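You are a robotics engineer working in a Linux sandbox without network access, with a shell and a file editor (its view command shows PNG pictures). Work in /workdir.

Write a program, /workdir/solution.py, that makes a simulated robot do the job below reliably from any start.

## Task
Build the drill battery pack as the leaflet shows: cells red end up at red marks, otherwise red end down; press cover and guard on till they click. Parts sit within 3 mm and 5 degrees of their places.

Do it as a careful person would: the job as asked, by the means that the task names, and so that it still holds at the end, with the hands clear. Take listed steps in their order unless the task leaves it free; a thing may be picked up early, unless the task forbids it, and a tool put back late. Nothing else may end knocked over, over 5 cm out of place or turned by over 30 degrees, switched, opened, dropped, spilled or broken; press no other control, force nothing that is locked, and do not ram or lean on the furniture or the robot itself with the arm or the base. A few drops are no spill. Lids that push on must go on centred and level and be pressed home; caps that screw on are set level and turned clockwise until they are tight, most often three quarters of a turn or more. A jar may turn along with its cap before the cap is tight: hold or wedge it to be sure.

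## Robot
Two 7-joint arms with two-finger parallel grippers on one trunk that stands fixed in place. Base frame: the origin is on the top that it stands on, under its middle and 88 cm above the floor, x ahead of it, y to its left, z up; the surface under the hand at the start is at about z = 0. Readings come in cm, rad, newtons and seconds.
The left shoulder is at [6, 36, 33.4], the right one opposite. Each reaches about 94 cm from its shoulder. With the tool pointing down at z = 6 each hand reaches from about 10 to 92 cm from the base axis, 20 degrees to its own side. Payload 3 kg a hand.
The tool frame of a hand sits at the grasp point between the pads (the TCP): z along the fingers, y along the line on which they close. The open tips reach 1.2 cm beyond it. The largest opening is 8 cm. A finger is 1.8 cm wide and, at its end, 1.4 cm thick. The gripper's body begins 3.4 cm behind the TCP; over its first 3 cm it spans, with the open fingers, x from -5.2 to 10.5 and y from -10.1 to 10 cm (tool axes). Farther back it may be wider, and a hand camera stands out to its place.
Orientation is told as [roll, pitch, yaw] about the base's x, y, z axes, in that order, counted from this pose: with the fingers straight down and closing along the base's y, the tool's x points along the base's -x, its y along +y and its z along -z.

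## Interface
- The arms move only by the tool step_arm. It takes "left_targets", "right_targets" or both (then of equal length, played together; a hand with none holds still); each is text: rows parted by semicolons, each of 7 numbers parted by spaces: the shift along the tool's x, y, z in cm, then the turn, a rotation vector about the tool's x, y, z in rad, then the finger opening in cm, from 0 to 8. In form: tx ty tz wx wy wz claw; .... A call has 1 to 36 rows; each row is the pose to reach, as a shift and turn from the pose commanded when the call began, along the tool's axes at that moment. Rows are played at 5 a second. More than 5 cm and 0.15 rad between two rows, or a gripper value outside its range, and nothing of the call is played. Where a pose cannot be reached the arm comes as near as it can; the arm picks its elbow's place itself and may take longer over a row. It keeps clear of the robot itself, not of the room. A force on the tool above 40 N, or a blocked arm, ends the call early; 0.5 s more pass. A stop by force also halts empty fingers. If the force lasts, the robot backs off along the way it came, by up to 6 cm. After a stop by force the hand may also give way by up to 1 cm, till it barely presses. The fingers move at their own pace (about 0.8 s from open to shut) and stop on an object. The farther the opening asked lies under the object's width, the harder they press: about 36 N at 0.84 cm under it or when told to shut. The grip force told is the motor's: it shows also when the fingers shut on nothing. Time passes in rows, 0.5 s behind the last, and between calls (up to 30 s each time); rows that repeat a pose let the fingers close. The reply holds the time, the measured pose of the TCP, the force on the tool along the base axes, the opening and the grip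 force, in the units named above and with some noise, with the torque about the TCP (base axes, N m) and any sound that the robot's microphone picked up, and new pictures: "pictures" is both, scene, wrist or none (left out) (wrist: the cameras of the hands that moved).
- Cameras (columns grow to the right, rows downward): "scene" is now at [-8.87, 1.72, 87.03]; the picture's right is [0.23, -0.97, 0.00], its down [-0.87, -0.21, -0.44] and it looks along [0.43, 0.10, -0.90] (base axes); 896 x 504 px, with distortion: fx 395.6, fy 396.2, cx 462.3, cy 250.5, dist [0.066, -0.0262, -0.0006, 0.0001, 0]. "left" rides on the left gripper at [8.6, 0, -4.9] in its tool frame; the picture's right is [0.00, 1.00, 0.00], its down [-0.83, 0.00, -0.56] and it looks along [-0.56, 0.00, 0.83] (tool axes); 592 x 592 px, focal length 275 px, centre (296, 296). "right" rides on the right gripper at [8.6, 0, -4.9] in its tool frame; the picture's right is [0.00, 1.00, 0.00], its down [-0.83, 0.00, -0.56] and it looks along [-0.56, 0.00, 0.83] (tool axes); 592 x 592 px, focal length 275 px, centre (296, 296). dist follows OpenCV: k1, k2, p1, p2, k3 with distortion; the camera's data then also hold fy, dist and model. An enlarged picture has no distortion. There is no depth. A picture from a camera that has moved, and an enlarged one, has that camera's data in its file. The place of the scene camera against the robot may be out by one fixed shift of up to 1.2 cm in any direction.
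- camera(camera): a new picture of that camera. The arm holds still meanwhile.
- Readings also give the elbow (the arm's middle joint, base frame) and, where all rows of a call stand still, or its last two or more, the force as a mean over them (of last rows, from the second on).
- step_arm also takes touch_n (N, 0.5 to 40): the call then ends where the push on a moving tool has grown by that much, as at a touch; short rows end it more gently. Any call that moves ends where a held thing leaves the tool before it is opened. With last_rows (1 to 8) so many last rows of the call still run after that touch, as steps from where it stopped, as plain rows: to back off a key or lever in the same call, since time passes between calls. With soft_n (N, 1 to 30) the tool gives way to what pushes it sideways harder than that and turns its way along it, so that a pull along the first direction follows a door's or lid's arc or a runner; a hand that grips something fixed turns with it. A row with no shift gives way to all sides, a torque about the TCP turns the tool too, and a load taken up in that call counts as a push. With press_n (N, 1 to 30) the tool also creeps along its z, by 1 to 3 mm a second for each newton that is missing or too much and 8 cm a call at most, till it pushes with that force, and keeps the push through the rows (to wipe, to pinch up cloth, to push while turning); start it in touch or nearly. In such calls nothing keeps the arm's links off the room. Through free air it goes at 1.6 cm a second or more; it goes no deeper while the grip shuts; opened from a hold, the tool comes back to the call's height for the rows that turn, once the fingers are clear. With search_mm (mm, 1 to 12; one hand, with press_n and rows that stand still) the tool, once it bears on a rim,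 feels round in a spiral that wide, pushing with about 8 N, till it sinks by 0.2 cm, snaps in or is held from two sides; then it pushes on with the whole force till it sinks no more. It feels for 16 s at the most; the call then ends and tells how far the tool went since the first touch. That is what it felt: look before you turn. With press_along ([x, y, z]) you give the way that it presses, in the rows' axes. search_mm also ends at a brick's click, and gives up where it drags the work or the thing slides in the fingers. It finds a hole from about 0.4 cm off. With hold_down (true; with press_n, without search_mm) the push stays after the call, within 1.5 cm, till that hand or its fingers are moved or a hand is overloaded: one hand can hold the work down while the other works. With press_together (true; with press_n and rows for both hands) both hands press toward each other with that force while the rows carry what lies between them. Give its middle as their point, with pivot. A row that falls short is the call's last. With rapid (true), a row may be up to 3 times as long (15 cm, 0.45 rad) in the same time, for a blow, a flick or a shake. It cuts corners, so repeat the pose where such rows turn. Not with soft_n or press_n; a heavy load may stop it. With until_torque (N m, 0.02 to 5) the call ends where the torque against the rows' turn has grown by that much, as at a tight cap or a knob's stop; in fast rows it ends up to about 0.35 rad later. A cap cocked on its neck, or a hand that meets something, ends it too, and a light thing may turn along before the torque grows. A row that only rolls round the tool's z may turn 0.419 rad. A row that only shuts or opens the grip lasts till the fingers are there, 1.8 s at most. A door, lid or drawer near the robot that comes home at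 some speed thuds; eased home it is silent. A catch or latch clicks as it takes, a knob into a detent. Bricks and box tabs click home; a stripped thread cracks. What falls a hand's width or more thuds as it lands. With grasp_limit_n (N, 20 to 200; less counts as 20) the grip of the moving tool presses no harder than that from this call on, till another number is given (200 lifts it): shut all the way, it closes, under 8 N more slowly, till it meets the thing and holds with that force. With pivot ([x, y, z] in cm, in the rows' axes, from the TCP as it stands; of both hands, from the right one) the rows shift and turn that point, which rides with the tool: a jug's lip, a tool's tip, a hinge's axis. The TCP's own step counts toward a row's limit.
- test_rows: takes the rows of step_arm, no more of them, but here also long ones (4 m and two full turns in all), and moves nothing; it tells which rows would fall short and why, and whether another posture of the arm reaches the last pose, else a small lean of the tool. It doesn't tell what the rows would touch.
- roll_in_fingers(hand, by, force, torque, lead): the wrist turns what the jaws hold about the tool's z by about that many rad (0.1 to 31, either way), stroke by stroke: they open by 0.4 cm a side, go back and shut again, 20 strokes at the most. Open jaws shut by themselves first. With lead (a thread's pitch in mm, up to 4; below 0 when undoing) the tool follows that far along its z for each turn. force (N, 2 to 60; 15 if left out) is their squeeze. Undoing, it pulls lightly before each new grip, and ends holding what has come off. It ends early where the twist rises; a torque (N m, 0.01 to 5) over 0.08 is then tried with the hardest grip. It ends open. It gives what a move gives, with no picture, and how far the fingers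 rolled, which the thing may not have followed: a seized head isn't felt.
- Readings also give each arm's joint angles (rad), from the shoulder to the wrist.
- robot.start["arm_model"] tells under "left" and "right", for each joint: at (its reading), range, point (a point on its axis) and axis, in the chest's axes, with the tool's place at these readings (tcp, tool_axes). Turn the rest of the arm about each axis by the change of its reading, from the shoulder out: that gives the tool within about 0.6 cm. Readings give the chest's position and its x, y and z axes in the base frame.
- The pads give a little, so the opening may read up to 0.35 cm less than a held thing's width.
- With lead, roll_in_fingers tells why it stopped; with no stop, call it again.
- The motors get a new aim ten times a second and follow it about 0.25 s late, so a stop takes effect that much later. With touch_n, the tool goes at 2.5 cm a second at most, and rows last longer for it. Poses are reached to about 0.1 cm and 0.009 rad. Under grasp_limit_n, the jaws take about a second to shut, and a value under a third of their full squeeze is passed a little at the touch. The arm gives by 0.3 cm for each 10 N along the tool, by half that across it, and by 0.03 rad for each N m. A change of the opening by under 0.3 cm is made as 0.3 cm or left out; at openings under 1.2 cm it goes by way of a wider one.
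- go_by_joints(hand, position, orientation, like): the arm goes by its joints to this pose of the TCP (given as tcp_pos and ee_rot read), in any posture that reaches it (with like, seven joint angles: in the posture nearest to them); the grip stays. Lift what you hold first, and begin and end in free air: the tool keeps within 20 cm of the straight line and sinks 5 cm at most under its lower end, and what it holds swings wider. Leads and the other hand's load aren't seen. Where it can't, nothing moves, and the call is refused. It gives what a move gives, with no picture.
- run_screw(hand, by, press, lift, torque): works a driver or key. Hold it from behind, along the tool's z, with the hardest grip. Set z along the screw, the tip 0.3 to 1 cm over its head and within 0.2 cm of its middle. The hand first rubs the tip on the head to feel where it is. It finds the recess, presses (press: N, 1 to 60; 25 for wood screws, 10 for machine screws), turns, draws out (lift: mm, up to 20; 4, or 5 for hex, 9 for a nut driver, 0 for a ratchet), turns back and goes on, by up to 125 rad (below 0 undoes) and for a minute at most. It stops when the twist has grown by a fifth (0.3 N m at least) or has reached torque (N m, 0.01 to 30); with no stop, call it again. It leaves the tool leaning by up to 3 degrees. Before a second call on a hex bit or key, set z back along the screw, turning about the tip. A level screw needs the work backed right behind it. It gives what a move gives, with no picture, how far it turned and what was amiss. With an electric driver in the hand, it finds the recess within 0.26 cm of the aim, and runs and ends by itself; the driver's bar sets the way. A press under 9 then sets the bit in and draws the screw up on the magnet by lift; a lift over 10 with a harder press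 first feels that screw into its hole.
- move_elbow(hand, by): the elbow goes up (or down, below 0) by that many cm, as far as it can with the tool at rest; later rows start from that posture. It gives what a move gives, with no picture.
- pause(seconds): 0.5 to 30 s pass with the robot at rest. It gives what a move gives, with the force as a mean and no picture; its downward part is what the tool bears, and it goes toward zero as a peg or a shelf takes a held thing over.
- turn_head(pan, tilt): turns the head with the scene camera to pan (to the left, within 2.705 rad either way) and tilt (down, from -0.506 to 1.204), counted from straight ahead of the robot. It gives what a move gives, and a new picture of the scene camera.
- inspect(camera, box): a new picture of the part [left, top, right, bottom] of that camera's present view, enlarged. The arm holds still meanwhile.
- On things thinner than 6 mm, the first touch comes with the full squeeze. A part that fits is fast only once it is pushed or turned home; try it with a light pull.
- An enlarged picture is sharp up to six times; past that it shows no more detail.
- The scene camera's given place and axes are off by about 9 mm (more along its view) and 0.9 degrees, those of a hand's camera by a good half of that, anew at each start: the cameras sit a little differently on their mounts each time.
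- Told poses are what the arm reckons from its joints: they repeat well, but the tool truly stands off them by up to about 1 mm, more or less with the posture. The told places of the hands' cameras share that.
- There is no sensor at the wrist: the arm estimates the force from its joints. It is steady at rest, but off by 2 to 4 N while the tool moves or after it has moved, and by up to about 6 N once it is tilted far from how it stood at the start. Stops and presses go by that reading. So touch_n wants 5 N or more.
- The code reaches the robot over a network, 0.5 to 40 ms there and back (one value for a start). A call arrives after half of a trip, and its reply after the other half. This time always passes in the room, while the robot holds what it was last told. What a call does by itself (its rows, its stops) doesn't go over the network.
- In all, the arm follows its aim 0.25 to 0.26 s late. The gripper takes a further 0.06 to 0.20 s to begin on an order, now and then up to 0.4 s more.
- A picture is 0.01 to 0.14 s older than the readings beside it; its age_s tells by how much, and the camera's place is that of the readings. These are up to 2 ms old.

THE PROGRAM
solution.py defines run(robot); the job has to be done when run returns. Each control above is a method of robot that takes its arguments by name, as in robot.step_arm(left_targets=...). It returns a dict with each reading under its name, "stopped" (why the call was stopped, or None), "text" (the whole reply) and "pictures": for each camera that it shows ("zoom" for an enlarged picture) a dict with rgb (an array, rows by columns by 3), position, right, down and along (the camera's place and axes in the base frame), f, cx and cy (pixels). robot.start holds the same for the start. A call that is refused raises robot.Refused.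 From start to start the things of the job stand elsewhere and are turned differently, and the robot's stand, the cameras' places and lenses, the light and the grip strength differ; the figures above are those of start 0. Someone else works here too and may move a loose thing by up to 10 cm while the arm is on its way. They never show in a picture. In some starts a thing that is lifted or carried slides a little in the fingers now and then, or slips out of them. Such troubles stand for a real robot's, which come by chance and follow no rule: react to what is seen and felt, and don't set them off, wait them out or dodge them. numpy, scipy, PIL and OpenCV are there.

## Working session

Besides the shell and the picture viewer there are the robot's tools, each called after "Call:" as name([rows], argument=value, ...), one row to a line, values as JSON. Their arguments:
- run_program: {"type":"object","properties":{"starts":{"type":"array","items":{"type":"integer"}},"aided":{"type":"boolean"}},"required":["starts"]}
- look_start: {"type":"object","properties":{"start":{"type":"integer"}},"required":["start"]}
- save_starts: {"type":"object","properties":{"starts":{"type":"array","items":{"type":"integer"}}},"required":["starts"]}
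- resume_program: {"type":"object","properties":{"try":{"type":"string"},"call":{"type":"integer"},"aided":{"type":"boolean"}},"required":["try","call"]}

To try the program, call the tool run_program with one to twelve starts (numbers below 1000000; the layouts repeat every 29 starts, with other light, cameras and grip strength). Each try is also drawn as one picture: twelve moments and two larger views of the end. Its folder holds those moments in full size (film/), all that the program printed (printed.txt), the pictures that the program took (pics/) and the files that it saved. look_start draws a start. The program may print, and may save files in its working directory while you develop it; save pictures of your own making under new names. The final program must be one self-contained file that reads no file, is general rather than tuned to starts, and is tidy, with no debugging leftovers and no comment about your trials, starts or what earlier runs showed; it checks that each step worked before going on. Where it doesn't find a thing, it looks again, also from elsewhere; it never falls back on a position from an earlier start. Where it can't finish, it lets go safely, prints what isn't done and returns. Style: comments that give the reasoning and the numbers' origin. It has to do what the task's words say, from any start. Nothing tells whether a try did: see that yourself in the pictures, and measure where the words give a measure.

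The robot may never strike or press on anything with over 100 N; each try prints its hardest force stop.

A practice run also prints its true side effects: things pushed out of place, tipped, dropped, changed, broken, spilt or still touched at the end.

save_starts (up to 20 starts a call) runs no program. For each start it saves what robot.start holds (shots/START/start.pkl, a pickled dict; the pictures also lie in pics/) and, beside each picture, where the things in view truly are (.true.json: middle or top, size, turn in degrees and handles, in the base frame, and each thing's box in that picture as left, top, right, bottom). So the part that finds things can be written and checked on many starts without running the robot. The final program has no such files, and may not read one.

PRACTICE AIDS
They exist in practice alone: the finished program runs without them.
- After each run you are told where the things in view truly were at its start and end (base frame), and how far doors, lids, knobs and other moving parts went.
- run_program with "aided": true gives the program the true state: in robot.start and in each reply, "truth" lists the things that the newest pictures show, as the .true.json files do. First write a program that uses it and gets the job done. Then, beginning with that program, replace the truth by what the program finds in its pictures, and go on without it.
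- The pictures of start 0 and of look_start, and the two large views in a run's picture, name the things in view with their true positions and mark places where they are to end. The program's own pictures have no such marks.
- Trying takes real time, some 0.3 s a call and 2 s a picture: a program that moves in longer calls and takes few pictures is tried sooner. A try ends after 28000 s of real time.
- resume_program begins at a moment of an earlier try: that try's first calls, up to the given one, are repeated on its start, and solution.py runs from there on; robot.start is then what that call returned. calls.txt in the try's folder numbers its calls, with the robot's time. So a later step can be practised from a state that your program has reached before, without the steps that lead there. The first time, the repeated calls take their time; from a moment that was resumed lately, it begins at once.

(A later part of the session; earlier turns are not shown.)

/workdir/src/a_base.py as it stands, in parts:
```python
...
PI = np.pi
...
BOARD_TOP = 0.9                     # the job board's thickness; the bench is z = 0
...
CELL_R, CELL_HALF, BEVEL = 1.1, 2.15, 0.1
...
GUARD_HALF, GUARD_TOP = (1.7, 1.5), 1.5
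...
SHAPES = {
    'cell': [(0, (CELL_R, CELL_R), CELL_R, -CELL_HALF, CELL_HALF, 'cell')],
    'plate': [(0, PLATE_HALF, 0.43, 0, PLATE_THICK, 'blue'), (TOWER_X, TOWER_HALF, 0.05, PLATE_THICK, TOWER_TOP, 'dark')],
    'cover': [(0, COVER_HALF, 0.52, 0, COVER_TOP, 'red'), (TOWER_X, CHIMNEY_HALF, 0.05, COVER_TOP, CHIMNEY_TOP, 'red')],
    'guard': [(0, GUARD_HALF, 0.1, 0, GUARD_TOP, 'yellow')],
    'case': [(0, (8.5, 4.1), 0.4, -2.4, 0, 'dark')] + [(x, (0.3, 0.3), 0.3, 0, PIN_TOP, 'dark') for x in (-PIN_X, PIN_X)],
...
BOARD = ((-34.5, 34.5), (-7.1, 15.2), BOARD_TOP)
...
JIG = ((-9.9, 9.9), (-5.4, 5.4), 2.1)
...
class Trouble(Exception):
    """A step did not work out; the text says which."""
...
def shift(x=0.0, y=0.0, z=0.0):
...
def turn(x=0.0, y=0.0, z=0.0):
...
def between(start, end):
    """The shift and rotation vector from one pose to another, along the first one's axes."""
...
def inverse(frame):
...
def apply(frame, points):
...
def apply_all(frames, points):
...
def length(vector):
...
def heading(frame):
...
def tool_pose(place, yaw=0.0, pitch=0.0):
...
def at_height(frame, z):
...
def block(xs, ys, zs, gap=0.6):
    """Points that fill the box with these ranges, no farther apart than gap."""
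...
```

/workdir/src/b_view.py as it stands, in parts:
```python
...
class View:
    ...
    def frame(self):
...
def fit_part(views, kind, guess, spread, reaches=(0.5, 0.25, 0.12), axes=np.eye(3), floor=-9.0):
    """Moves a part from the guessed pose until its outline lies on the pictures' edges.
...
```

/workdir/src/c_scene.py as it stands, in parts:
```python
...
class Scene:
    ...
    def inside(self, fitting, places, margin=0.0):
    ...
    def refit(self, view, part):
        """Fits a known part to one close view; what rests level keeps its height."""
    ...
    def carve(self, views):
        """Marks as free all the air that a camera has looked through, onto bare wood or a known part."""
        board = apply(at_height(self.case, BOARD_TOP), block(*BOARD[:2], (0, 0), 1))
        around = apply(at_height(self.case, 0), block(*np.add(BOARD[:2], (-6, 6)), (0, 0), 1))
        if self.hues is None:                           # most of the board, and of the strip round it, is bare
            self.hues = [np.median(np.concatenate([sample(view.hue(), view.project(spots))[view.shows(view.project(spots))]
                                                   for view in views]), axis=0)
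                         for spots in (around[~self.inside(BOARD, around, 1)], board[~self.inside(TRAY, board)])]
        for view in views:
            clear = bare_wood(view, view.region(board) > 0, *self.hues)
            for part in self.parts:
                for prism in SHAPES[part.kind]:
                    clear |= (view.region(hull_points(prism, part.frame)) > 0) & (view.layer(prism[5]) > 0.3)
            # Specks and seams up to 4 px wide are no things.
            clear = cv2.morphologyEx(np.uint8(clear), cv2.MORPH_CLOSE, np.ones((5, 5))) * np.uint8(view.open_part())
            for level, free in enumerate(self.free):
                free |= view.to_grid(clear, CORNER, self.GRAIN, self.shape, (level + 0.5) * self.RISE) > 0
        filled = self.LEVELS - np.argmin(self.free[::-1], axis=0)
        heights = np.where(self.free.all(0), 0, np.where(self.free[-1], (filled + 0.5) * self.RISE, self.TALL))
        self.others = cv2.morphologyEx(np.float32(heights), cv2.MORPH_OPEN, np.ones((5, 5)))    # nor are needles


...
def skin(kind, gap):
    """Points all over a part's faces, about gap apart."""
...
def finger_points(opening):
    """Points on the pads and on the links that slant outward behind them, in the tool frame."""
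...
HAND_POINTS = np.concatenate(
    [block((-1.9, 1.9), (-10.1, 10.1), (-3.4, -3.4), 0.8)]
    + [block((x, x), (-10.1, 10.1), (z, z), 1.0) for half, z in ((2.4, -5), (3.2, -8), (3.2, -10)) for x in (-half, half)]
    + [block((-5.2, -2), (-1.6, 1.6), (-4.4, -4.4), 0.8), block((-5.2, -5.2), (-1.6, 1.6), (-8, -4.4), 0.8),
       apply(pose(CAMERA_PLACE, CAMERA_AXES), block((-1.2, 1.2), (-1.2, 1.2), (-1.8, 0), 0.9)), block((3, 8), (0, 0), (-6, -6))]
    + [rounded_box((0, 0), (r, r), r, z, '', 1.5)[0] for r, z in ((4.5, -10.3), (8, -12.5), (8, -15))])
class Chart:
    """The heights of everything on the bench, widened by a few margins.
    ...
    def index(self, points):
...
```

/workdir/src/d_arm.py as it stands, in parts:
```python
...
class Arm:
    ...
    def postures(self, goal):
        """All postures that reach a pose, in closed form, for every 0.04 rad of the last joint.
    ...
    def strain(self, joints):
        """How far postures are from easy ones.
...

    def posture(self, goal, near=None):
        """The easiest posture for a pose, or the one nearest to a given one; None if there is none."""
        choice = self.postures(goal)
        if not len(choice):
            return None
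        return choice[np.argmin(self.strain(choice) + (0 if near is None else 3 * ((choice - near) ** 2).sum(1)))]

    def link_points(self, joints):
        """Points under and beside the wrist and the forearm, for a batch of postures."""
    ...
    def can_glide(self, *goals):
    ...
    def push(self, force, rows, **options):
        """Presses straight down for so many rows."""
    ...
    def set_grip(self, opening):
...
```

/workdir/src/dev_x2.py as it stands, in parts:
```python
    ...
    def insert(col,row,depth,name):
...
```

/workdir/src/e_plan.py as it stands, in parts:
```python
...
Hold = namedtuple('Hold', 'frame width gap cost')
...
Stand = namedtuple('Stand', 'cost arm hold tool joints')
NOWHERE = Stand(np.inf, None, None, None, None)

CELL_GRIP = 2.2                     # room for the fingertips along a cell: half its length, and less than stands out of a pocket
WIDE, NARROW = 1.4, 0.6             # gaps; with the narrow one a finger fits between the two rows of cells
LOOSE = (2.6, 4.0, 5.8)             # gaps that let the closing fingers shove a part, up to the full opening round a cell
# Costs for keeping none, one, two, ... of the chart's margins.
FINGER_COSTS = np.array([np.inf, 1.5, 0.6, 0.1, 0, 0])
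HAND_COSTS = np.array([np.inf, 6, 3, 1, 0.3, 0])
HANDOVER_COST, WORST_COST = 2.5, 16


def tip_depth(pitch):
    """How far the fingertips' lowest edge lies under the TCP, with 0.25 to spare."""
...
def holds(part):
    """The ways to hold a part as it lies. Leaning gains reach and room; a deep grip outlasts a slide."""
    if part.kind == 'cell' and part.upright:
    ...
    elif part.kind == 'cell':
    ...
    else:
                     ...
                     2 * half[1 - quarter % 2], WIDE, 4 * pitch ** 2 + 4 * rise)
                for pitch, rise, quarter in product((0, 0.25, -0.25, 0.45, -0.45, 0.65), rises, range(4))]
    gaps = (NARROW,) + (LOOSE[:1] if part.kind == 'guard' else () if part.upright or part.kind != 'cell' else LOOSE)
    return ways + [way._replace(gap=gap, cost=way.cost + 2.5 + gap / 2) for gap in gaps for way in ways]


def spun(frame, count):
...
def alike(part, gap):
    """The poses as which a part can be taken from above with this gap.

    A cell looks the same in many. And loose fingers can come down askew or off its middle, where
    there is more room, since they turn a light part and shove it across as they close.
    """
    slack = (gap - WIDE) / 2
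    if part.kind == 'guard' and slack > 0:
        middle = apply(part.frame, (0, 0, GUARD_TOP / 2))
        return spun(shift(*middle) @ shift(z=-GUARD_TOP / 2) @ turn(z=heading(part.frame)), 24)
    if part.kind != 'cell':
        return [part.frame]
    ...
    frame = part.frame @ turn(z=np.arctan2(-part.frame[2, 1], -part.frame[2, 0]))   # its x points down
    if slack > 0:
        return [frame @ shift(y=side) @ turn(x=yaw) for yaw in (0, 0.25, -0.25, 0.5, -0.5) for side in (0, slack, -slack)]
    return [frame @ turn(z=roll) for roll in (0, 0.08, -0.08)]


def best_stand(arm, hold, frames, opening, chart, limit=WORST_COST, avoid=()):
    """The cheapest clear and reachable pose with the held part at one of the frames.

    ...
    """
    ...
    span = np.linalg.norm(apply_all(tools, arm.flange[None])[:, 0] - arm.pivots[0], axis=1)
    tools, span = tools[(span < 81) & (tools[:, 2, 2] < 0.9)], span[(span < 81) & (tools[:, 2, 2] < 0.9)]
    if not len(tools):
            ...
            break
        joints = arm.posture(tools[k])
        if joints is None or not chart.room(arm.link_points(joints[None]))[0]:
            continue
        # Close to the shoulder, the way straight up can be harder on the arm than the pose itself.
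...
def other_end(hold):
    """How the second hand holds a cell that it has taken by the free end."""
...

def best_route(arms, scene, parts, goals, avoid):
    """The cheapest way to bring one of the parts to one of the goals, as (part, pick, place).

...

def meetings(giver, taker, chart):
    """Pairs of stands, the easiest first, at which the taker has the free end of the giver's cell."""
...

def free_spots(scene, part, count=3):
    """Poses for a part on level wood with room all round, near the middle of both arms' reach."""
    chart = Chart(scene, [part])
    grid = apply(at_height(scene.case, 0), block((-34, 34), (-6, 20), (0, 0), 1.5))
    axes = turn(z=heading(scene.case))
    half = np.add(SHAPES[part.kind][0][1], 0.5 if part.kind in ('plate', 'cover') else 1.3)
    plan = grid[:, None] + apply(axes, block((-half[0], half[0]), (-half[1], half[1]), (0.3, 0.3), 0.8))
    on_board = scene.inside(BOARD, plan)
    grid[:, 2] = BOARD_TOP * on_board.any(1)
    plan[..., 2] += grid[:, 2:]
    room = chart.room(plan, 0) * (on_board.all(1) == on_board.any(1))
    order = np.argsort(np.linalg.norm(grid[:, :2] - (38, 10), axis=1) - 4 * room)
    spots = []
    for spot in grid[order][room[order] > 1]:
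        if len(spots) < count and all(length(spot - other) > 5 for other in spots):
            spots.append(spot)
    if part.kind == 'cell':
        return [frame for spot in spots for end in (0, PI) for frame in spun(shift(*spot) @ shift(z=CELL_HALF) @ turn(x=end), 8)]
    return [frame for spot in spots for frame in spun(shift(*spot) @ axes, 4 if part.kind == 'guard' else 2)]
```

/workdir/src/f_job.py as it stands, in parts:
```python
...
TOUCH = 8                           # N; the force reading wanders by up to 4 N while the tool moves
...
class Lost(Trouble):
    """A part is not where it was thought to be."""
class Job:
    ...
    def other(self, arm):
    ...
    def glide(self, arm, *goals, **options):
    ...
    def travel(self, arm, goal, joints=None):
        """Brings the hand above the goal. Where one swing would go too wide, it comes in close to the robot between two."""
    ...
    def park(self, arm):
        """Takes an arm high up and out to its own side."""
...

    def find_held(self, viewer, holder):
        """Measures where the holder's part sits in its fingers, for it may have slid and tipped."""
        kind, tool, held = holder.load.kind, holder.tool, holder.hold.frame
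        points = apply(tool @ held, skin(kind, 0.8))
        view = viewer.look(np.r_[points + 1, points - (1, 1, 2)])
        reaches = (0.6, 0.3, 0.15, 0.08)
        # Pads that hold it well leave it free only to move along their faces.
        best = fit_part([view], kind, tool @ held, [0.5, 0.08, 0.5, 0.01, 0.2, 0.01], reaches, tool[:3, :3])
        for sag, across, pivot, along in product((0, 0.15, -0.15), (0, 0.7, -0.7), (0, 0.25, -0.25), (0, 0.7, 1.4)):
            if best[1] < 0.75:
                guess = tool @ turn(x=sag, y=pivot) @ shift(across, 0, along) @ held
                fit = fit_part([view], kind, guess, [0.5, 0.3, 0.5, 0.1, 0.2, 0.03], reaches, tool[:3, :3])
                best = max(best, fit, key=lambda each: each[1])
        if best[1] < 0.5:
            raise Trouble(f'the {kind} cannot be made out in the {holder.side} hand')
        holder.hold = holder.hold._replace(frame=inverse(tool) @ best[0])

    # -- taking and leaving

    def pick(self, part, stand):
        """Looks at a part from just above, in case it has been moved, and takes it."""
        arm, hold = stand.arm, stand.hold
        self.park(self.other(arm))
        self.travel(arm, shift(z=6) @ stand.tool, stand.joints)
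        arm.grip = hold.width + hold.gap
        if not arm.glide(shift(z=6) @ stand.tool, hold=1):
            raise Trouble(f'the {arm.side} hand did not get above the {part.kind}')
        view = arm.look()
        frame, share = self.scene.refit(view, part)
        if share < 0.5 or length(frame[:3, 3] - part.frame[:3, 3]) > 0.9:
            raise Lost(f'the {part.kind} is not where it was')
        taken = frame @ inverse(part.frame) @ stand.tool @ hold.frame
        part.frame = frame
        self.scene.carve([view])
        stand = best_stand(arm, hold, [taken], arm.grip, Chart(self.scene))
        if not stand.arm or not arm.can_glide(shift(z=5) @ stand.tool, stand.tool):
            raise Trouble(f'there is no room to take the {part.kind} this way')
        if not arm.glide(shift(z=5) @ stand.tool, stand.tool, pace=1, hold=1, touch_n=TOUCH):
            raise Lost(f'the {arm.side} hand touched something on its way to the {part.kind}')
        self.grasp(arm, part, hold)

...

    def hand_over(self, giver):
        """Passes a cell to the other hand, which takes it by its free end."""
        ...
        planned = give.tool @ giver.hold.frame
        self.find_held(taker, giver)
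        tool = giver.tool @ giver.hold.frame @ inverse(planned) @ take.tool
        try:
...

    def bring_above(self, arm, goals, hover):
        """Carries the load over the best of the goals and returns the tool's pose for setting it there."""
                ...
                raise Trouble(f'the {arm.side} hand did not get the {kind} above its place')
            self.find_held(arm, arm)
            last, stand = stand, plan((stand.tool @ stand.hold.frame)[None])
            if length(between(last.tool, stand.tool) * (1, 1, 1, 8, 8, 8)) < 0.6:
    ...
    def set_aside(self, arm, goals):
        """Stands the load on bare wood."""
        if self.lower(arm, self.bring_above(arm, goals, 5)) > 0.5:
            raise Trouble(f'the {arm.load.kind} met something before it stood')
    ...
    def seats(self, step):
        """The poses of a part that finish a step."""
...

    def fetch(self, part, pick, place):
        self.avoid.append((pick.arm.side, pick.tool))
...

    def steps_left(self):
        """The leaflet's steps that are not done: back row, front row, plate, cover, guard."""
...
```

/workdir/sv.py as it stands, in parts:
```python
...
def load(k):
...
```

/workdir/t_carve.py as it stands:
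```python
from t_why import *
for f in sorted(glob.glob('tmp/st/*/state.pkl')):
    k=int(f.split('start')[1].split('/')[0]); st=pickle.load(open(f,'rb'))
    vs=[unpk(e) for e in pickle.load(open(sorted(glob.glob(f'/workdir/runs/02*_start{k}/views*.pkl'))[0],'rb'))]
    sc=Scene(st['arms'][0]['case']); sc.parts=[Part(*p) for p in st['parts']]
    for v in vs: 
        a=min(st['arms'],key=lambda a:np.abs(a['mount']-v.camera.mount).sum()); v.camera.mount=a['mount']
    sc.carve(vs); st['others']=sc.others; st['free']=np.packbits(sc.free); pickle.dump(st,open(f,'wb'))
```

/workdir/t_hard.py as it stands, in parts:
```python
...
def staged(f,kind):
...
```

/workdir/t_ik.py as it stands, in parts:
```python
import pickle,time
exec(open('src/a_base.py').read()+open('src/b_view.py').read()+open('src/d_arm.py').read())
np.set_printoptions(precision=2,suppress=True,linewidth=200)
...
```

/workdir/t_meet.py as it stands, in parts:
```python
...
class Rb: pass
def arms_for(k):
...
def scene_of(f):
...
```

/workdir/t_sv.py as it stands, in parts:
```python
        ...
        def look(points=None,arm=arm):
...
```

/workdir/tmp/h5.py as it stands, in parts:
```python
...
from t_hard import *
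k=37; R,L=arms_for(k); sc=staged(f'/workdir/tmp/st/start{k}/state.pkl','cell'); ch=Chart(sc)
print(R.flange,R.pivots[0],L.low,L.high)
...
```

```bash
cd /workdir && cp -r src /tmp/src_bak_c6 && python - <<'E'
s=open('src/c_scene.py').read()
s=s.replace('''        self.others = cv2.morphologyEx(np.float32(heights), cv2.MORPH_OPEN, np.ones((5, 5)))    # nor are needles
''','''        # Nor are needles. What is left grows by one more grain, as blur lets each view carve a little too much.
        self.others = cv2.dilate(cv2.erode(np.float32(heights), np.ones((5, 5))), np.ones((7, 7)))
''')
open('src/c_scene.py','w').write(s)

s=open('src/d_arm.py').read()
s=s.replace('''    def posture(self, goal, near=None):
        """The easiest posture for a pose, or the one nearest to a given one; None if there is none."""
        choice = self.postures(goal)
        if not len(choice):
            return None
        return choice[np.argmin(self.strain(choice) + (0 if near is None else 3 * ((choice - near) ** 2).sum(1)))]
''','''    def posture(self, goal, near=None, chart=None):
        """The easiest posture for a pose, near a given one and clear of what the chart shows, or None."""
        choice = self.postures(goal)
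        choice = choice[np.argsort(self.strain(choice) + (0 if near is None else 3 * ((choice - near) ** 2).sum(1)))[:30]]
        if chart and len(choice):
            choice = choice[chart.room(self.link_points(choice)) > 1]
        return choice[0] if len(choice) else None
''')
open('src/d_arm.py','w').write(s)

s=open('src/e_plan.py').read()
s=s.replace('''NOWHERE = Stand(np.inf, None, None, None, None)
''','''NOWHERE = Stand(np.inf, None, None, None, None)
# Which part to move, and the stands at which that begins and ends.
Route = namedtuple('Route', 'cost part pick place')
''')
s=s.replace('''HANDOVER_COST, WORST_COST = 2.5, 16
''','''HANDOVER_COST, DETOUR_COST, WORST_COST = 2.5, 3, 22
SHOVE = 4.5                         # clears a part from under a knob: the knob's radius, half the box on the hand, and room
''')
s=s.replace('''                for pitch, rise, quarter in product((0, 0.25, -0.25, 0.45, -0.45, 0.65), rises, range(4))]
    gaps = (NARROW,) + (LOOSE[:1] if part.kind == 'guard' else () if part.upright or part.kind != 'cell' else LOOSE)
    return ways + [way._replace(gap=gap, cost=way.cost + 2.5 + gap / 2) for gap in gaps for way in ways]
''','''                for pitch, rise, quarter in product(PITCHES, rises, range(4))]
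    gaps = (NARROW, LOOSE) if part.kind == 'guard' or part.kind == 'cell' and not part.upright else (NARROW,)
    return ways + [way._replace(gap=gap, cost=way.cost + 3) for gap in gaps for way in ways]
''')
s=s.replace('''WIDE, NARROW = 1.4, 0.6             # gaps; with the narrow one a finger fits between the two rows of cells
LOOSE = (2.6, 4.0, 5.8)             # gaps that let the closing fingers shove a part, up to the full opening round a cell
''','''# Gaps. With the narrow one a finger fits between the two rows of cells; the loose one spans the guard's diagonal.
NARROW, WIDE, LOOSE = 0.6, 1.4, 2.6
PITCHES = (0, 0.25, -0.25, -0.35, 0.45, -0.45, 0.65)
''')
s=s.replace('''    A cell looks the same in many. And loose fingers can come down askew or off its middle, where
    there is more room, since they turn a light part and shove it across as they close.
    """
    slack = (gap - WIDE) / 2
    if part.kind == 'guard' and slack > 0:
''','''    A cell looks the same in many. And loose fingers may come down askew, where the hand has more
    room, since they turn a light part as they close.
    """
    if part.kind == 'guard' and gap == LOOSE:
''')
s=s.replace('''    if slack > 0:
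        return [frame @ shift(y=side) @ turn(x=yaw) for yaw in (0, 0.25, -0.25, 0.5, -0.5) for side in (0, slack, -slack)]
''','''    if gap == LOOSE:
        return [frame @ turn(x=yaw) for yaw in (0.2, -0.2, 0.4, -0.4)]
''')
s=s.replace("tools, span = tools[(span < 81) & (tools[:, 2, 2] < 0.9)], span[(span < 81) & (tools[:, 2, 2] < 0.9)]",
"""possible = (span < 86) & (tools[:, 2, 2] < 0.9)     # stretched out, the arm spans 86 to its flange
    tools, span = tools[possible], span[possible]""")
s=s.replace('''        joints = arm.posture(tools[k])
        if joints is None or not chart.room(arm.link_points(joints[None]))[0]:
''','''        joints = arm.posture(tools[k], chart=chart)
        if joints is None:
''')
a=s.index('def best_route'); b=s.index('def meetings')
s=s[:a]+'''def best_route(arms, scene, parts, goals, avoid, limit=WORST_COST, exact=True):
    """The cheapest route of one of the parts to one of the goals, or None.

    If the two stands are of different arms, the part is a cell and changes hands in between.
    """
    chart, best, places = Chart(scene), None, {}

    def place_for(arm, hold):
        key = arm.side, hold.frame.round(3).tobytes()
        if key not in places:
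            places[key] = best_stand(arm, hold, goals, hold.width + NARROW / 2, chart)
        return places[key]

    def serves(part, hold):
        # The guard is too small to show its lean in the fingers, so for the pack it is taken level and square.
        return not exact or part.kind != 'guard' or part.frame[2, 2] > 0.997 and hold.gap != LOOSE

    parts = sorted(parts, key=lambda part: length(part.frame[:2, 3] - scene.case[:2, 3]))
    options = [(hold.cost + HANDOVER_COST * (giver is not taker), part, hold, giver, taker)
               for part in parts for hold in holds(part) for giver, taker in product(arms, arms)
               if serves(part, hold) and (giver is taker or part.kind == 'cell')]
    for cost, part, hold, giver, taker in sorted(options, key=lambda option: option[0]):
        if cost + 0.4 > limit:
            break
        place = place_for(taker, hold if giver is taker else other_end(hold))
        cost += place.cost
        if cost + 0.4 < limit:
            pick = best_stand(giver, hold, alike(part, hold.gap), hold.width + hold.gap, chart, limit - cost, avoid)
            if pick.arm:
                limit = cost + pick.cost
                best = Route(limit, part, pick, place)
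    return best


def shoves(arms, scene, part, avoid):
    """The stands from which the open hand can push a part aside with the back of a finger, each with its push.

    That side of the finger is 5.4 from the hand's middle, so the hand keeps away from what hangs over the part.
    """
    if part.kind == 'guard':
        ways = spun(shift(*apply(part.frame, (0, 0, GUARD_TOP / 2))) @ turn(z=heading(scene.case)), 12)
    elif part.kind == 'cell' and not part.upright:      # it rolls across its axis
        ways = spun(shift(*part.frame[:3, 3]) @ turn(z=np.arctan2(part.frame[1, 2], part.frame[0, 2])), 2)
    else:
        return []
    chart, found = Chart(scene, [part]), []
    for way in ways:                                    # the push goes along its y and begins 0.7 short of the part
        behind = apply(inverse(way) @ part.frame, skin(part.kind, 0.8))[:, 1].min() - 0.7 - 5.4
        tools = np.array([way @ tool_pose((x, behind, z + tip_depth(pitch)), yaw, pitch)
                          for x, z, yaw, pitch in product((0, 0.7, -0.7, 1.4, -1.4), (-0.7, -0.2), (0, PI), PITCHES)])
        swept = [np.concatenate([apply_all(tools, points) + k * way[:3, 1] for k in np.linspace(0, SHOVE + 0.7, 6)], 1)
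                 for points in (finger_points(8), HAND_POINTS)]
        costs = (FINGER_COSTS[chart.room(swept[0], 0)] + HAND_COSTS[chart.room(swept[1])]
                 + 0.5 * abs(apply(inverse(way), tools[:, :3, 3])[:, 0]))       # off its middle, the part may spin away
        stand = min((best_stand(arm, Hold(np.eye(4), 8, 0, 0), tools[costs < costs.min() + 0.3], 8, chart, avoid=avoid)
                     for arm in arms), key=lambda each: each.cost)
        if stand.arm:
            found.append((stand._replace(cost=max(stand.cost, costs.min())), way[:3, 1]))
    return found


'''+s[b:]
a=s.index('def free_spots')
s=s[:a]+'''def free_spots(scene, part, count=3):
    """Poses for a part on level wood, with room for the hand all round and within both arms' reach."""
    chart = Chart(scene, [part])
    grid = apply(at_height(scene.case, 0), block((-34, 34), (-6, 20), (0, 0), 1.5))
    axes = turn(z=heading(scene.case))
    half = np.add(SHAPES[part.kind][0][1], 0.5 if part.kind in ('plate', 'cover') else 1.3)
    plan = grid[:, None] + apply(axes, block((-half[0], half[0]), (-half[1], half[1]), (0.3, 0.3), 0.8))
    on_board = scene.inside(BOARD, plan)
    grid[:, 2] = BOARD_TOP * on_board.any(1)
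    plan[..., 2] += grid[:, 2:]
    room = chart.room(plan, 0) * (on_board.all(1) == on_board.any(1))
    # The hand reaches out by 11 from the fingers, and passes over what is lower than 5.
    clear = cv2.distanceTransform(np.uint8(chart.layers[0].reshape(chart.shape) < 5), cv2.DIST_L2, 3) * chart.grain
    order = np.argsort(np.linalg.norm(grid[:, :2] - (36, 5), axis=1) / 4 - room
                       - np.minimum(clear.reshape(-1)[chart.index(grid)], 12))
    spots = []
    for spot in grid[order][room[order] > 1]:
        if len(spots) < count and all(length(spot - other) > 5 for other in spots):
            spots.append(spot)
    if part.kind == 'cell':
        return [frame for spot in spots for end in (0, PI) for frame in spun(shift(*spot) @ shift(z=CELL_HALF) @ turn(x=end), 8)]
    return [frame for spot in spots for frame in spun(shift(*spot) @ axes, 4 if part.kind == 'guard' else 2)]
'''
open('src/e_plan.py','w').write(s)
E
grep -n "def do" -A26 src/f_job.py | head -5
```

```text
384:    def do(self, step):
385-        """Puts one part into the pack; a part that cannot get there as it lies is first set down better."""
386-        kind = 'cell' if step in self.red_up else step
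387-        for _ in range(3):
388-            parts = [part for part in self.scene.parts if part.kind == kind]
```

```bash
cd /workdir && python - <<'E'
s=open('src/e_plan.py').read()
s=s.replace('''        middle = apply(part.frame, (0, 0, GUARD_TOP / 2))
        return spun(shift(*middle) @ shift(z=-GUARD_TOP / 2) @ turn(z=heading(part.frame)), 24)
''','''        level = shift(*apply(part.frame, (0, 0, GUARD_TOP / 2))) @ shift(z=-GUARD_TOP / 2)
        return [level @ turn(z=heading(part.frame) + yaw) for yaw in np.linspace(-PI / 4, PI / 4, 9)]
''')
open('src/e_plan.py','w').write(s)

s=open('src/f_job.py').read()
a=s.index('    def find_held'); b=s.index('    def hand_over')
s=s[:a]+'''    def find_held(self, viewer, holder):
        """Measures where the holder's part sits in its fingers, for it may have slid and tipped.

        Returns whether the part could be made out.
        """
        kind, tool, held = holder.load.kind, holder.tool, holder.hold.frame
        points = apply(tool @ held, skin(kind, 0.8))
        view = viewer.look(np.r_[points + 1, points - (1, 1, 2)])
        reaches = (0.6, 0.3, 0.15, 0.08)
        # Pads that hold it well leave it free only to move along their faces. Mostly it has not moved at all.
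        fits = [fit_part([view], kind, tool @ held, [0.5, 0.08, 0.5, 0.01, 0.2, 0.01], reaches[first:], tool[:3, :3])
                for first in (2, 0)]
        best = fits[int(fits[1][1] > fits[0][1] + 0.02)]
        for sag, across, pivot, along in product((0, 0.15, -0.15), (0, 0.7, -0.7), (0, 0.25, -0.25), (0, 0.7, 1.4)):
            if best[1] < 0.75:
                guess = tool @ turn(x=sag, y=pivot) @ shift(across, 0, along) @ held
                fit = fit_part([view], kind, guess, [0.5, 0.3, 0.5, 0.1, 0.2, 0.03], reaches, tool[:3, :3])
                best = max(best, fit, key=lambda each: each[1])
        if best[1] > 0.5:
            holder.hold = holder.hold._replace(frame=inverse(tool) @ best[0])
        return best[1] > 0.5

    # -- taking and leaving

    def reach(self, part, stand):
        """Looks at a part from just above, in case it has been moved, and brings the fingers down beside it."""
        arm, hold = stand.arm, stand.hold
        self.park(self.other(arm))
        self.travel(arm, shift(z=6) @ stand.tool, stand.joints)
        arm.grip = hold.width + hold.gap
        if not arm.glide(shift(z=6) @ stand.tool, hold=1):
            raise Trouble(f'the {arm.side} hand did not get above the {part.kind}')
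        view = arm.look()
        frame, share = self.scene.refit(view, part)
        if share < 0.5 or length(frame[:3, 3] - part.frame[:3, 3]) > 0.9:
            raise Lost(f'the {part.kind} is not where it was')
        taken = frame @ inverse(part.frame) @ stand.tool @ hold.frame
        part.frame = frame
        self.scene.carve([view])
        stand = best_stand(arm, hold, [taken], arm.grip, Chart(self.scene))
        if not stand.arm or not arm.can_glide(shift(z=5) @ stand.tool, stand.tool):
            raise Trouble(f'there is no room to take the {part.kind} this way')
        if not arm.glide(shift(z=5) @ stand.tool, stand.tool, pace=1, hold=1, touch_n=TOUCH):
            raise Lost(f'the {arm.side} hand touched something on its way to the {part.kind}')

    def shove(self, part, stand, way):
        """Pushes a part aside, slowly so that it does not roll on."""
        arm = stand.arm
        self.avoid.append((arm.side, stand.tool))
        self.reach(part, stand)
        start = arm.aim
        arm.glide(shift(*way * (SHOVE + 0.7)) @ start, pace=0.25, hold=1, touch_n=TOUCH)
        part.frame = shift(*way * max((arm.tool - start)[:3, 3] @ way - 0.7, 0)) @ part.frame
        if not arm.glide(shift(*-way) @ arm.aim, shift(*-way) @ shift(z=6) @ arm.aim, pace=1):
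            raise Lost(f'the {arm.side} hand did not get clear of the {part.kind}')
        self.avoid.pop()

    def grasp(self, arm, part, hold):
        arm.set_grip(0)
        over = 0.2                                      # the pads give, so the opening reads low rather than high
        if part.kind == 'guard' and hold.gap == LOOSE:  # it may stay askew, up to its diagonal, and slip square later
            hold, over = hold._replace(width=2 * min(GUARD_HALF)), 1.6
        elif part.kind == 'guard' and abs(arm.opening - hold.width) > 0.22:
            # Its sides differ by only 0.4, so the fingers tell better than a picture which they have.
            hold = hold._replace(frame=hold.frame @ turn(z=PI / 2), width=2 * sum(GUARD_HALF) - hold.width)
        if not -0.4 < arm.opening - hold.width < over:
            arm.set_grip(hold.width + hold.gap)
            raise Lost(f'the {arm.side} hand did not get hold of the {part.kind}')
        arm.load, arm.hold = part, hold

    def let_go(self, arm, retreat, gap):
        part, arm.load = arm.load, None
        part.frame = arm.tool @ arm.hold.frame
        arm.set_grip(max(arm.hold.width, arm.opening) + gap)
        if not arm.glide(retreat, pace=2):
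            raise Lost(f'the {arm.side} hand did not get clear of the {part.kind}')

'''+s[b:]
s=s.replace('''        self.find_held(taker, giver)
        tool =''','''        if not self.find_held(taker, giver):
            taker.glide(take.tool @ shift(z=-7))
            raise Trouble(f'the cell cannot be made out in the {giver.side} hand')
        tool =''')
s=s.replace('''            self.find_held(arm, arm)
            last, stand''','''            if not self.find_held(arm, arm) and exact:
                raise Trouble(f'the {kind} cannot be made out in the {arm.side} hand')
            last, stand''')
s=s.replace("def bring_above(self, arm, goals, hover):","def bring_above(self, arm, goals, hover, exact=True):")
s=s.replace("self.bring_above(arm, goals, 5)) > 0.5:","self.bring_above(arm, goals, 5, exact=False)) > 0.9:")
a=s.index('    def fetch'); b=s.index('    def steps_left')
s=s[:a]+'''    def fetch(self, route):
        """Takes a route's part into the hand that is to set it down, and returns that arm."""
        _, part, pick, place = route
        self.avoid.append((pick.arm.side, pick.tool))
        self.reach(part, pick)
        self.grasp(pick.arm, part, pick.hold)
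        if place.arm is not pick.arm:
            self.hand_over(pick.arm)
        self.avoid.pop()
        return place.arm

    def plan(self, parts, step, limit=WORST_COST):
        """The best route for a step, or None; and the free spots, if it first leads to one of those.

        Only the guard is easier to take for such a detour, as any grip will do for it then.
        """
        direct = best_route(self.arms, self.scene, parts, self.seats(step), self.avoid, limit)
        limit = (direct.cost if direct else limit) - DETOUR_COST
        if limit > 0 and (step == 'guard' or not direct):
            spots = free_spots(self.scene, parts[0])
            aside = best_route(self.arms, self.scene, parts, spots, self.avoid, limit, exact=False)
            if aside:
                return aside._replace(cost=aside.cost + DETOUR_COST), spots
        return direct, None

    def plan_shove(self, parts, step, limit):
        """The best shove after which a step costs less than the limit, the shove included, or None."""
        best = None
        for part in parts:
            frame = part.frame
            for stand, way in shoves(self.arms, self.scene, part, self.avoid):
                part.frame = shift(*way * SHOVE) @ frame
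                route, _ = self.plan([part], step, limit - DETOUR_COST - stand.cost)
                part.frame = frame
                if route:
                    best, limit = (part, stand, way), DETOUR_COST + stand.cost + route.cost
        return best

    def do(self, step):
        """Puts one part into the pack. One that lies awkwardly is first shoved aside or set down better."""
        kind = 'cell' if step in self.red_up else step
        for _ in range(5):
            parts = [part for part in self.scene.parts if part.kind == kind]
            if not parts:
                raise Lost(f'there is no {kind} to be seen')
            parts = [part for part in parts if self.scene.inside(JIG, part.frame[:3, 3], -1)] or parts  # those are in the way
            route, spots = self.plan(parts, step)
            cost = route.cost if route else WORST_COST
            shove = self.plan_shove(parts, step, cost) if cost > 3 * DETOUR_COST else None
            if shove:
                self.shove(*shove)
            elif not route:
                raise Lost(f'no hand can take the {kind}')
            elif spots:
                self.set_aside(self.fetch(route), spots)
            else:
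                return self.fit_in(self.fetch(route), step)
        raise Trouble(f'the {kind} cannot be brought to the pack')

'''+s[b:]
open('src/f_job.py','w').write(s)
E
cat > t_plan.py <<'E'
# offline planning of the whole job from a state pkl (uses Job.do with stubs)
from t_meet import *
exec(open('/workdir/src/f_job.py').read())
def desc(s):
    z=s.tool[:3,2]; return '%s c%.1f tilt%.2f yaw%.0f%s'%(s.arm.side[0].upper(),s.cost,np.arccos(np.clip(-z[2],-1,1)),np.degrees(np.arctan2(-s.tool[1,0],-s.tool[0,0])),'' if s.hold.gap==WIDE else ' gap%.1f'%s.hold.gap)
def plan_all(k,sc,thr=4):
    r=Rb(); r.start=pickle.load(open(f'shots/{k%29}/start.pkl','rb')); job=Job(r); job.scene=sc; arms=job.arms
    job.red_up={(c,r):(c%2==0)==(r<0) for r in (1,-1) for c in range(-2,3)}; t0=time.time(); txt=[]; T=[t0]; cur={}
    def dt(): T.append(time.time()); return T[-1]-T[-2]
    def fetch(route):
        cost,part,pick,place=route; extra=''; d=dt()
        if pick.arm is not place.arm:
            pick.arm.hold=pick.hold; m=meetings(pick.arm,place.arm,Chart(sc)); extra=' meet %d %.1f'%(len(m),m[0][0].cost+m[0][1].cost if m else -1)
        if cost-2.5*bool(extra)>thr or 'meet 0' in extra: txt.append('   %.1f %s (%.0f,%.0f%s) %s -> %s%s [%.0fs]'%(cost,part.kind,*part.frame[:2,3],'' if part.upright else ' lying',desc(pick),desc(place),extra,d))
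        part.frame=place.tool@place.hold.frame; place.arm.aim=place.tool; cur['p']=part; dt(); return place.arm
    def fit_in(arm,step): sc.parts.remove(cur['p']); sc.packed[step]=cur['p']
    def aside(arm,spots): txt.append('     aside at %s'%cur['p'].frame[:3,3].round(1))
    def shove(part,stand,way): txt.append('   SHOVE %s %s by %s %s tcp %s [%.0fs]'%(part.kind,part.frame[:3,3].round(1),way.round(2),desc(stand),stand.tool[:3,3].round(1),dt())); part.frame=shift(*way*SHOVE)@part.frame
    job.fetch,job.fit_in,job.set_aside,job.shove=fetch,fit_in,aside,shove
    for step in job.steps_left():
        try: job.do(step)
        except Trouble as e: txt.append('   FAIL %s %s'%(step,e))
    print(k%29,'%.0fs'%(time.time()-t0)); print('\n'.join(txt),flush=True)
if __name__=='__main__':
    for f in sys.argv[1:]:
        if f.isdigit(): f=f'tmp/st/start{f}/state.pkl'
        sc=scene_of(f); k=int(f.split('start')[1].split('/')[0])
        plan_all(k,sc)
E
python t_carve.py; (python t_plan.py 2 55 32 49 51 52 37 42 0 35 > tmp/p1.txt 2>&1 &) ; python t_plan.py 30 34 36 38 39 40 43 48 56 57 > tmp/p2.txt 2>&1; sleep 100; cat tmp/p1.txt tmp/p2.txt
```

```text
2 15s
   6.3 cell (29,45) R c0.9 tilt0.45 yaw-122 -> R c4.6 tilt0.45 yaw-90 [1s]
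   9.7 cell (47,46 lying) L c1.0 tilt0.25 yaw23 gap2.6 -> R c0.2 tilt0.00 yaw135 meet 8 1.2 [3s]
     aside at [24.7 30.7  3. ]
   FAIL (2, -1) no hand can take the cell
   6.5 guard (24,41) R c4.1 tilt0.65 yaw-72 -> R c0.7 tilt0.65 yaw90 [4s]
26 9s
   6.8 cell (32,45) R c0.8 tilt0.45 yaw-121 -> L c2.7 tilt0.00 yaw90 meet 18 1.8 [0s]
   FAIL (2, -1) no hand can take the cell
3 10s
   4.4 cell (32,45) R c0.8 tilt0.45 yaw-119 -> R c2.8 tilt0.45 yaw-90 [1s]
   13.0 guard (44,14 lying) R c3.3 tilt0.45 yaw3 gap2.6 -> R c0.5 tilt0.45 yaw90 [4s]
     aside at [36.3 -6.2  0.9]
20 12s
   12.8 cell (46,41 lying) L c6.7 tilt0.00 yaw-156 gap2.6 -> R c0.7 tilt0.00 yaw-90 meet 5 0.7 [4s]
   FAIL guard no hand can take the guard
22 13s
   14.0 guard (43,9) L c3.8 tilt0.65 yaw-154 gap2.6 -> L c0.0 tilt0.65 yaw-90 [10s]
     aside at [27.6 -9.2  0.9]
23 28s
   6.8 cell (44,21) L c1.9 tilt0.45 yaw105 -> R c1.6 tilt0.00 yaw-90 meet 16 1.7 [0s]
   5.3 cell (30,49) L c1.0 tilt0.65 yaw-15 -> L c2.5 tilt0.65 yaw-90 [0s]
   SHOVE guard [41.2 13.9  0.9] by [-0.  1.  0.] R c6.4 tilt0.45 yaw-180 gap0.0 tcp [40.5  5.9  3.2] [11s]
   10.3 guard (41,18) R c6.8 tilt0.45 yaw-160 -> R c0.2 tilt0.45 yaw-180 [14s]
8 11s
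   SHOVE cell [46.6 36.6  1.2] by [-0.  1.  0.] L c0.1 tilt0.00 yaw0 gap0.0 tcp [46.7 29.4  1.9] [4s]
   9.9 cell (47,41 lying) L c1.2 tilt0.25 yaw23 gap2.6 -> R c0.0 tilt0.00 yaw135 meet 8 1.1 [4s]
     aside at [24.7 25.8  3. ]
   7.8 cell (29,47 lying) R c3.0 tilt0.33 yaw91 -> L c0.9 tilt0.00 yaw-90 meet 10 1.3 [0s]
13 23s
   7.8 cell (37,51 lying) L c2.0 tilt0.33 yaw89 -> R c0.1 tilt0.00 yaw-90 meet 8 0.9 [2s]
     aside at [26.1 -1.8  3. ]
   10.6 cell (30,51 lying) L c3.9 tilt0.33 yaw102 gap2.6 -> R c1.0 tilt0.00 yaw-90 meet 8 0.9 [3s]
   9.5 guard (43,17) R c2.0 tilt0.45 yaw-43 gap2.6 -> R c0.6 tilt0.45 yaw0 [15s]
     aside at [37.7 -6.2  0.9]
0 11s
   10.9 cell (47,39 lying) L c3.8 tilt0.00 yaw158 gap2.6 -> R c1.6 tilt0.00 yaw-90 meet 5 0.7 [3s]
   7.5 cell (32,51 lying) L c1.7 tilt0.34 yaw86 -> R c1.9 tilt0.00 yaw-90 meet 8 0.8 [0s]
   6.9 guard (42,5) R c0.5 tilt0.25 yaw17 gap2.6 -> R c0.2 tilt0.25 yaw0 [4s]
     aside at [37.7 -6.2  0.9]
6 7s
   5.6 cell (29,46) R c0.5 tilt0.65 yaw-118 -> R c3.4 tilt0.65 yaw-90 [0s]
   6.6 guard (43,21) R c3.9 tilt0.65 yaw177 -> R c1.0 tilt0.65 yaw-180 [3s]
1 5s

5 6s
   4.2 cell (28,44) R c0.6 tilt0.45 yaw-120 -> R c2.8 tilt0.45 yaw-90 [1s]
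   7.4 guard (44,44 lying) L c2.6 tilt0.34 yaw-164 -> L c0.1 tilt0.65 yaw0 [2s]
     aside at [27.6 -9.2  0.9]
7 4s

9 7s
   4.7 guard (43,39 lying) L c1.0 tilt0.11 yaw-1 -> L c0.2 tilt0.35 yaw-90 [1s]
     aside at [ 39.2 -10.6   0.9]
10 6s
   7.6 cell (46,13 lying) R c1.9 tilt0.33 yaw1 -> L c0.0 tilt0.00 yaw-45 meet 7 1.2 [2s]
     aside at [37.7  7.5  3. ]
   7.2 cell (31,41 lying) R c1.6 tilt0.25 yaw90 -> L c1.8 tilt0.00 yaw-90 meet 7 1.1 [0s]
11 5s
   4.6 guard (36,1) L c3.6 tilt0.25 yaw-8 -> L c0.8 tilt0.25 yaw-90 [2s]
14 6s
   4.2 cell (35,49) L c1.2 tilt0.25 yaw-14 -> L c2.8 tilt0.25 yaw-90 [0s]
   6.9 cell (29,49) L c1.1 tilt0.65 yaw-45 -> R c1.6 tilt0.00 yaw-90 meet 5 1.7 [0s]
   8.0 cell (46,42 lying) L c2.3 tilt0.26 yaw-3 -> R c1.9 tilt0.00 yaw-90 meet 5 0.8 [0s]
   7.4 guard (21,30 lying) R c1.2 tilt0.25 yaw-69 gap2.6 -> R c0.0 tilt0.25 yaw-0 [2s]
     aside at [37.7 -6.2  0.9]
19 7s
   9.2 cell (37,52 lying) L c4.2 tilt0.42 yaw92 -> R c1.0 tilt0.00 yaw-90 meet 8 1.0 [0s]
   4.3 guard (22,37) R c2.0 tilt0.65 yaw-57 -> R c0.7 tilt0.65 yaw90 [3s]
27 6s
   4.0 cell (32,45) R c1.2 tilt0.45 yaw-106 -> R c2.0 tilt0.45 yaw90 [1s]
   7.1 guard (19,28 lying) R c0.6 tilt0.25 yaw176 gap2.6 -> R c0.2 tilt0.25 yaw0 [2s]
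     aside at [37.7 -6.3  0.9]
28 8s
   4.4 cell (32,45) L c3.1 tilt0.25 yaw-14 -> L c1.0 tilt0.25 yaw-90 [1s]
   6.7 guard (21,31 lying) R c0.4 tilt0.25 yaw164 gap2.6 -> R c0.0 tilt0.25 yaw-180 [2s]
     aside at [37.8 -6.2  0.9]
```

```bash
cd /workdir && cat > tmp/h6.py <<'E'
import sys; sys.path.insert(0,'/workdir')
from t_hard import *
for k,kind,near in ((2,'cell',(46,15)),(55,'cell',(45,15)),(49,'guard',(45,15)),(32,'guard',(45,15))):
    arms=arms_for(k); scene=sc=staged(f'/workdir/tmp/st/start{k}/state.pkl',kind)
    part=min([p for p in sc.parts if p.kind==kind],key=lambda p:length(p.frame[:2,3]-near))
    print(k%29,[(desc(s),w.round(1)) for s,w in shoves(arms,sc,part,[])])
    chart=Chart(sc,[part])
    ways = spun(shift(*apply(part.frame, (0, 0, GUARD_TOP / 2))) @ turn(z=heading(scene.case)+PI/2), 2) if kind=='guard' else spun(shift(*part.frame[:3, 3]) @ turn(z=np.arctan2(part.frame[1, 2], part.frame[0, 2])), 2)
    for way in ways:
        behind = apply(inverse(way) @ part.frame, skin(part.kind, 0.8))[:, 1].min() - 0.7 - 5.4
        opts=list(product((0, 0.7, -0.7, 1.4, -1.4), (-0.7, -0.2), (0, PI), PITCHES))
        tools = np.array([way @ tool_pose((x, behind, z + tip_depth(pitch)), yaw, pitch) for x, z, yaw, pitch in opts])
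        F,P = [np.concatenate([apply_all(tools, points) + k * way[:3, 1] for k in np.linspace(0, SHOVE + 0.7, 6)], 1) for points in (finger_points(8), HAND_POINTS)]
        g=P[...,2]-chart.layers[0][chart.index(P)]; fg=F[...,2]-chart.layers[0][chart.index(F)]
        for i in np.argsort(-np.minimum(g.min(1),0.3)-np.minimum(fg.min(1),.2))[:4]:
            print('  ',way[:3,1].round(1),np.round(opts[i],2),tools[i,:3,3].round(1),'h%.2f'%g[i].min(),HAND_POINTS[g[i].argmin()%len(HAND_POINTS)].round(1),P[i,g[i].argmin()].round(1),'f%.2f'%fg[i].min(),F[i,fg[i].argmin()].round(1))
E
python tmp/h6.py
```

```text
2 []
   [0. 1. 0.] [-1.4  -0.2   0.   -0.35] [44.4  7.7  2.6] h-4.26 [-5.2  1.6 -4.4] [47.9 14.4  8.5] f1.14 [44.  11.7  1.1]
   [0. 1. 0.] [-1.4  -0.7   0.   -0.35] [44.4  7.7  2.1] h-4.76 [-5.2  1.6 -4.4] [47.9 14.4  8. ] f0.64 [44.  11.7  0.6]
   [0. 1. 0.] [-1.4  -0.2   0.   -0.45] [44.4  7.7  2.6] h-1.04 [  1.9 -10.1  -3.4] [40.9 -1.2  4.8] f-5.83 [45.9 15.5  1.9]
   [0. 1. 0.] [-1.4  -0.7   0.   -0.45] [44.4  7.7  2.1] h-1.54 [  1.9 -10.1  -3.4] [40.9 -1.2  4.3] f-6.33 [45.9 15.5  1.4]
   [-0. -1.  0.] [ 1.4  -0.2   3.14 -0.35] [44.8 22.1  2.6] h-5.76 [-5.2 -1.6 -4.4] [48.  17.3  8.5] f1.14 [44.5 26.1  1.1]
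   [-0. -1.  0.] [ 1.4  -0.2   3.14 -0.45] [44.8 22.1  2.6] h0.09 [-5.2 -1.6 -4.4] [47.4 16.3  8.8] f-5.83 [45.9 15.6  1.9]
   [-0. -1.  0.] [ 1.4  -0.7   3.14 -0.35] [44.8 22.1  2.1] h-6.26 [-5.2 -1.6 -4.4] [48.  17.3  8. ] f0.64 [44.5 26.1  0.6]
   [-0. -1.  0.] [ 1.4  -0.7   3.14 -0.45] [44.8 22.1  2.1] h-0.41 [-5.2 -1.6 -4.4] [47.4 16.3  8.3] f-6.33 [45.9 15.6  1.4]
26 []
   [-0.1  1.   0. ] [-1.4  -0.2   0.   -0.45] [44.3  8.   2.6] h-0.13 [10.6  1.2 -5.7] [32.1 10.5  3.1] f1.14 [43.8 11.9  1.1]
   [-0.1  1.   0. ] [-1.4  -0.7   0.   -0.45] [44.3  8.   2.1] h-0.63 [10.6  1.2 -5.7] [32.1 10.5  2.6] f0.64 [43.8 11.9  0.6]
   [-0.1  1.   0. ] [-1.4  -0.2   3.14  0.65] [44.3  8.   2.6] h-21.27 [ 8.3  1.2 -5.1] [47.9  7.  11.7] f1.08 [43.1 18.5  2. ]
   [-0.1  1.   0. ] [-1.4  -0.7   3.14  0.65] [44.3  8.   2.1] h-21.77 [ 8.3  1.2 -5.1] [47.9  7.  11.2] f0.58 [43.1 18.5  1.5]
   [ 0.1 -1.   0. ] [ 1.4  -0.2   3.14 -0.45] [43.5 22.3  2.6] h-0.13 [10.6 -1.2 -5.7] [31.5 20.4  3.1] f0.24 [42.9 26.3  1.1]
   [ 0.1 -1.   0. ] [ 1.4  -0.2   3.14 -0.35] [43.5 22.3  2.6] h-0.53 [-4.4 -1.6 -4.4] [46.5 15.7  8.2] f0.24 [42.8 26.3  1.1]
   [ 0.1 -1.   0. ] [ 1.4  -0.7   3.14 -0.45] [43.5 22.3  2.1] h-0.63 [10.6 -1.2 -5.7] [31.5 20.4  2.6] f-0.26 [42.9 26.3  0.6]
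   [ 0.1 -1.   0. ] [ 1.4  -0.7   3.14 -0.35] [43.5 22.3  2.1] h-1.03 [-4.4 -1.6 -4.4] [46.5 15.7  7.7] f-0.26 [42.8 26.3  0.6]
20 [('L c7.5 tilt0.45 yaw0 gap0.0', array([-0.,  1.,  0.]))]
   [-0.  1.  0.] [ 0.   -0.7   0.   -0.45] [44.5  7.   2.4] h0.41 [10.1 -1.2 -5. ] [33.2  5.8  2.5] f0.95 [44.2 11.   1. ]
   [-0.  1.  0.] [ 0.   -0.2   0.   -0.45] [44.5  7.   2.9] h0.91 [10.1 -1.2 -5. ] [33.2  5.8  3. ] f1.45 [44.2 11.   1.5]
   [-0.  1.  0.] [-1.4  -0.2   0.   -0.25] [43.1  7.   2.8] h-2.06 [10.1 -1.2 -5. ] [32.1  5.8  5.2] f0.55 [42.5 11.   1.5]
   [-0.  1.  0.] [-0.7  -0.2   0.   -0.35] [43.8  7.   2.9] h-2.59 [10.6 -1.2 -5.7] [31.8  5.8  4.6] f1.05 [43.1 11.   1.9]
   [ 0. -1.  0.] [ 0.   -0.2   3.14 -0.45] [44.4 22.8  2.9] h0.05 [-4.4 -1.6 -4.4] [46.5 16.   8.8] f1.45 [44.1 26.8  1.5]
   [ 0. -1.  0.] [ 0.   -0.7   3.14 -0.45] [44.4 22.8  2.4] h-0.45 [-4.4 -1.6 -4.4] [46.5 16.   8.3] f0.95 [44.1 26.8  1. ]
   [ 0. -1.  0.] [ 0.   -0.2   3.14 -0.35] [44.4 22.8  2.9] h-0.49 [-3.6 -1.6 -4.4] [46.3 16.   8.3] f1.45 [44.  26.8  1.5]
   [ 0. -1.  0.] [ 0.   -0.7   3.14 -0.35] [44.4 22.8  2.4] h-0.99 [-3.6 -1.6 -4.4] [46.3 16.   7.8] f0.95 [44.  26.8  1. ]
3 [('L c6.6 tilt0.45 yaw0 gap0.0', array([-0.,  1.,  0.])), ('R c3.7 tilt0.45 yaw0 gap0.0', array([ 0., -1.,  0.]))]
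   [-0.  1.  0.] [ 0.   -0.2   0.   -0.45] [44.5  5.7  2.8] h0.80 [10.1 -1.2 -5. ] [33.3  4.5  2.9] f1.34 [44.2  9.7  1.3]
   [-0.  1.  0.] [ 0.   -0.7   0.   -0.45] [44.5  5.7  2.3] h0.30 [10.1 -1.2 -5. ] [33.3  4.5  2.4] f0.84 [44.2  9.7  0.8]
   [-0.  1.  0.] [-1.4  -0.2   0.   -0.25] [43.1  5.7  2.7] h-2.18 [10.1 -0.4 -5. ] [32.1  5.3  5. ] f0.44 [42.6  9.7  1.3]
   [-0.  1.  0.] [-0.7  -0.2   0.   -0.35] [43.8  5.7  2.8] h-2.72 [10.6 -1.2 -5.7] [31.9  4.5  4.5] f0.94 [43.2  9.7  1.8]
   [ 0. -1.  0.] [ 0.   -0.2   3.14 -0.45] [44.5 21.7  2.8] h0.44 [-4.4 -1.6 -4.4] [46.6 16.   8.7] f1.34 [44.2 25.7  1.3]
   [ 0. -1.  0.] [ 0.   -0.7   3.14 -0.45] [44.5 21.7  2.3] h-0.06 [-4.4 -1.6 -4.4] [46.6 16.   8.2] f0.84 [44.2 25.7  0.8]
   [ 0. -1.  0.] [ 1.4  -0.2   3.14 -0.25] [43.1 21.7  2.7] h-2.18 [10.1 -1.2 -5. ] [32.1 20.5  5. ] f0.44 [42.5 25.7  1.3]
   [ 0. -1.  0.] [ 0.7  -0.2   3.14 -0.35] [43.8 21.7  2.8] h-2.72 [10.6 -1.2 -5.7] [31.9 20.5  4.5] f0.94 [43.2 11.8  1.8]
```

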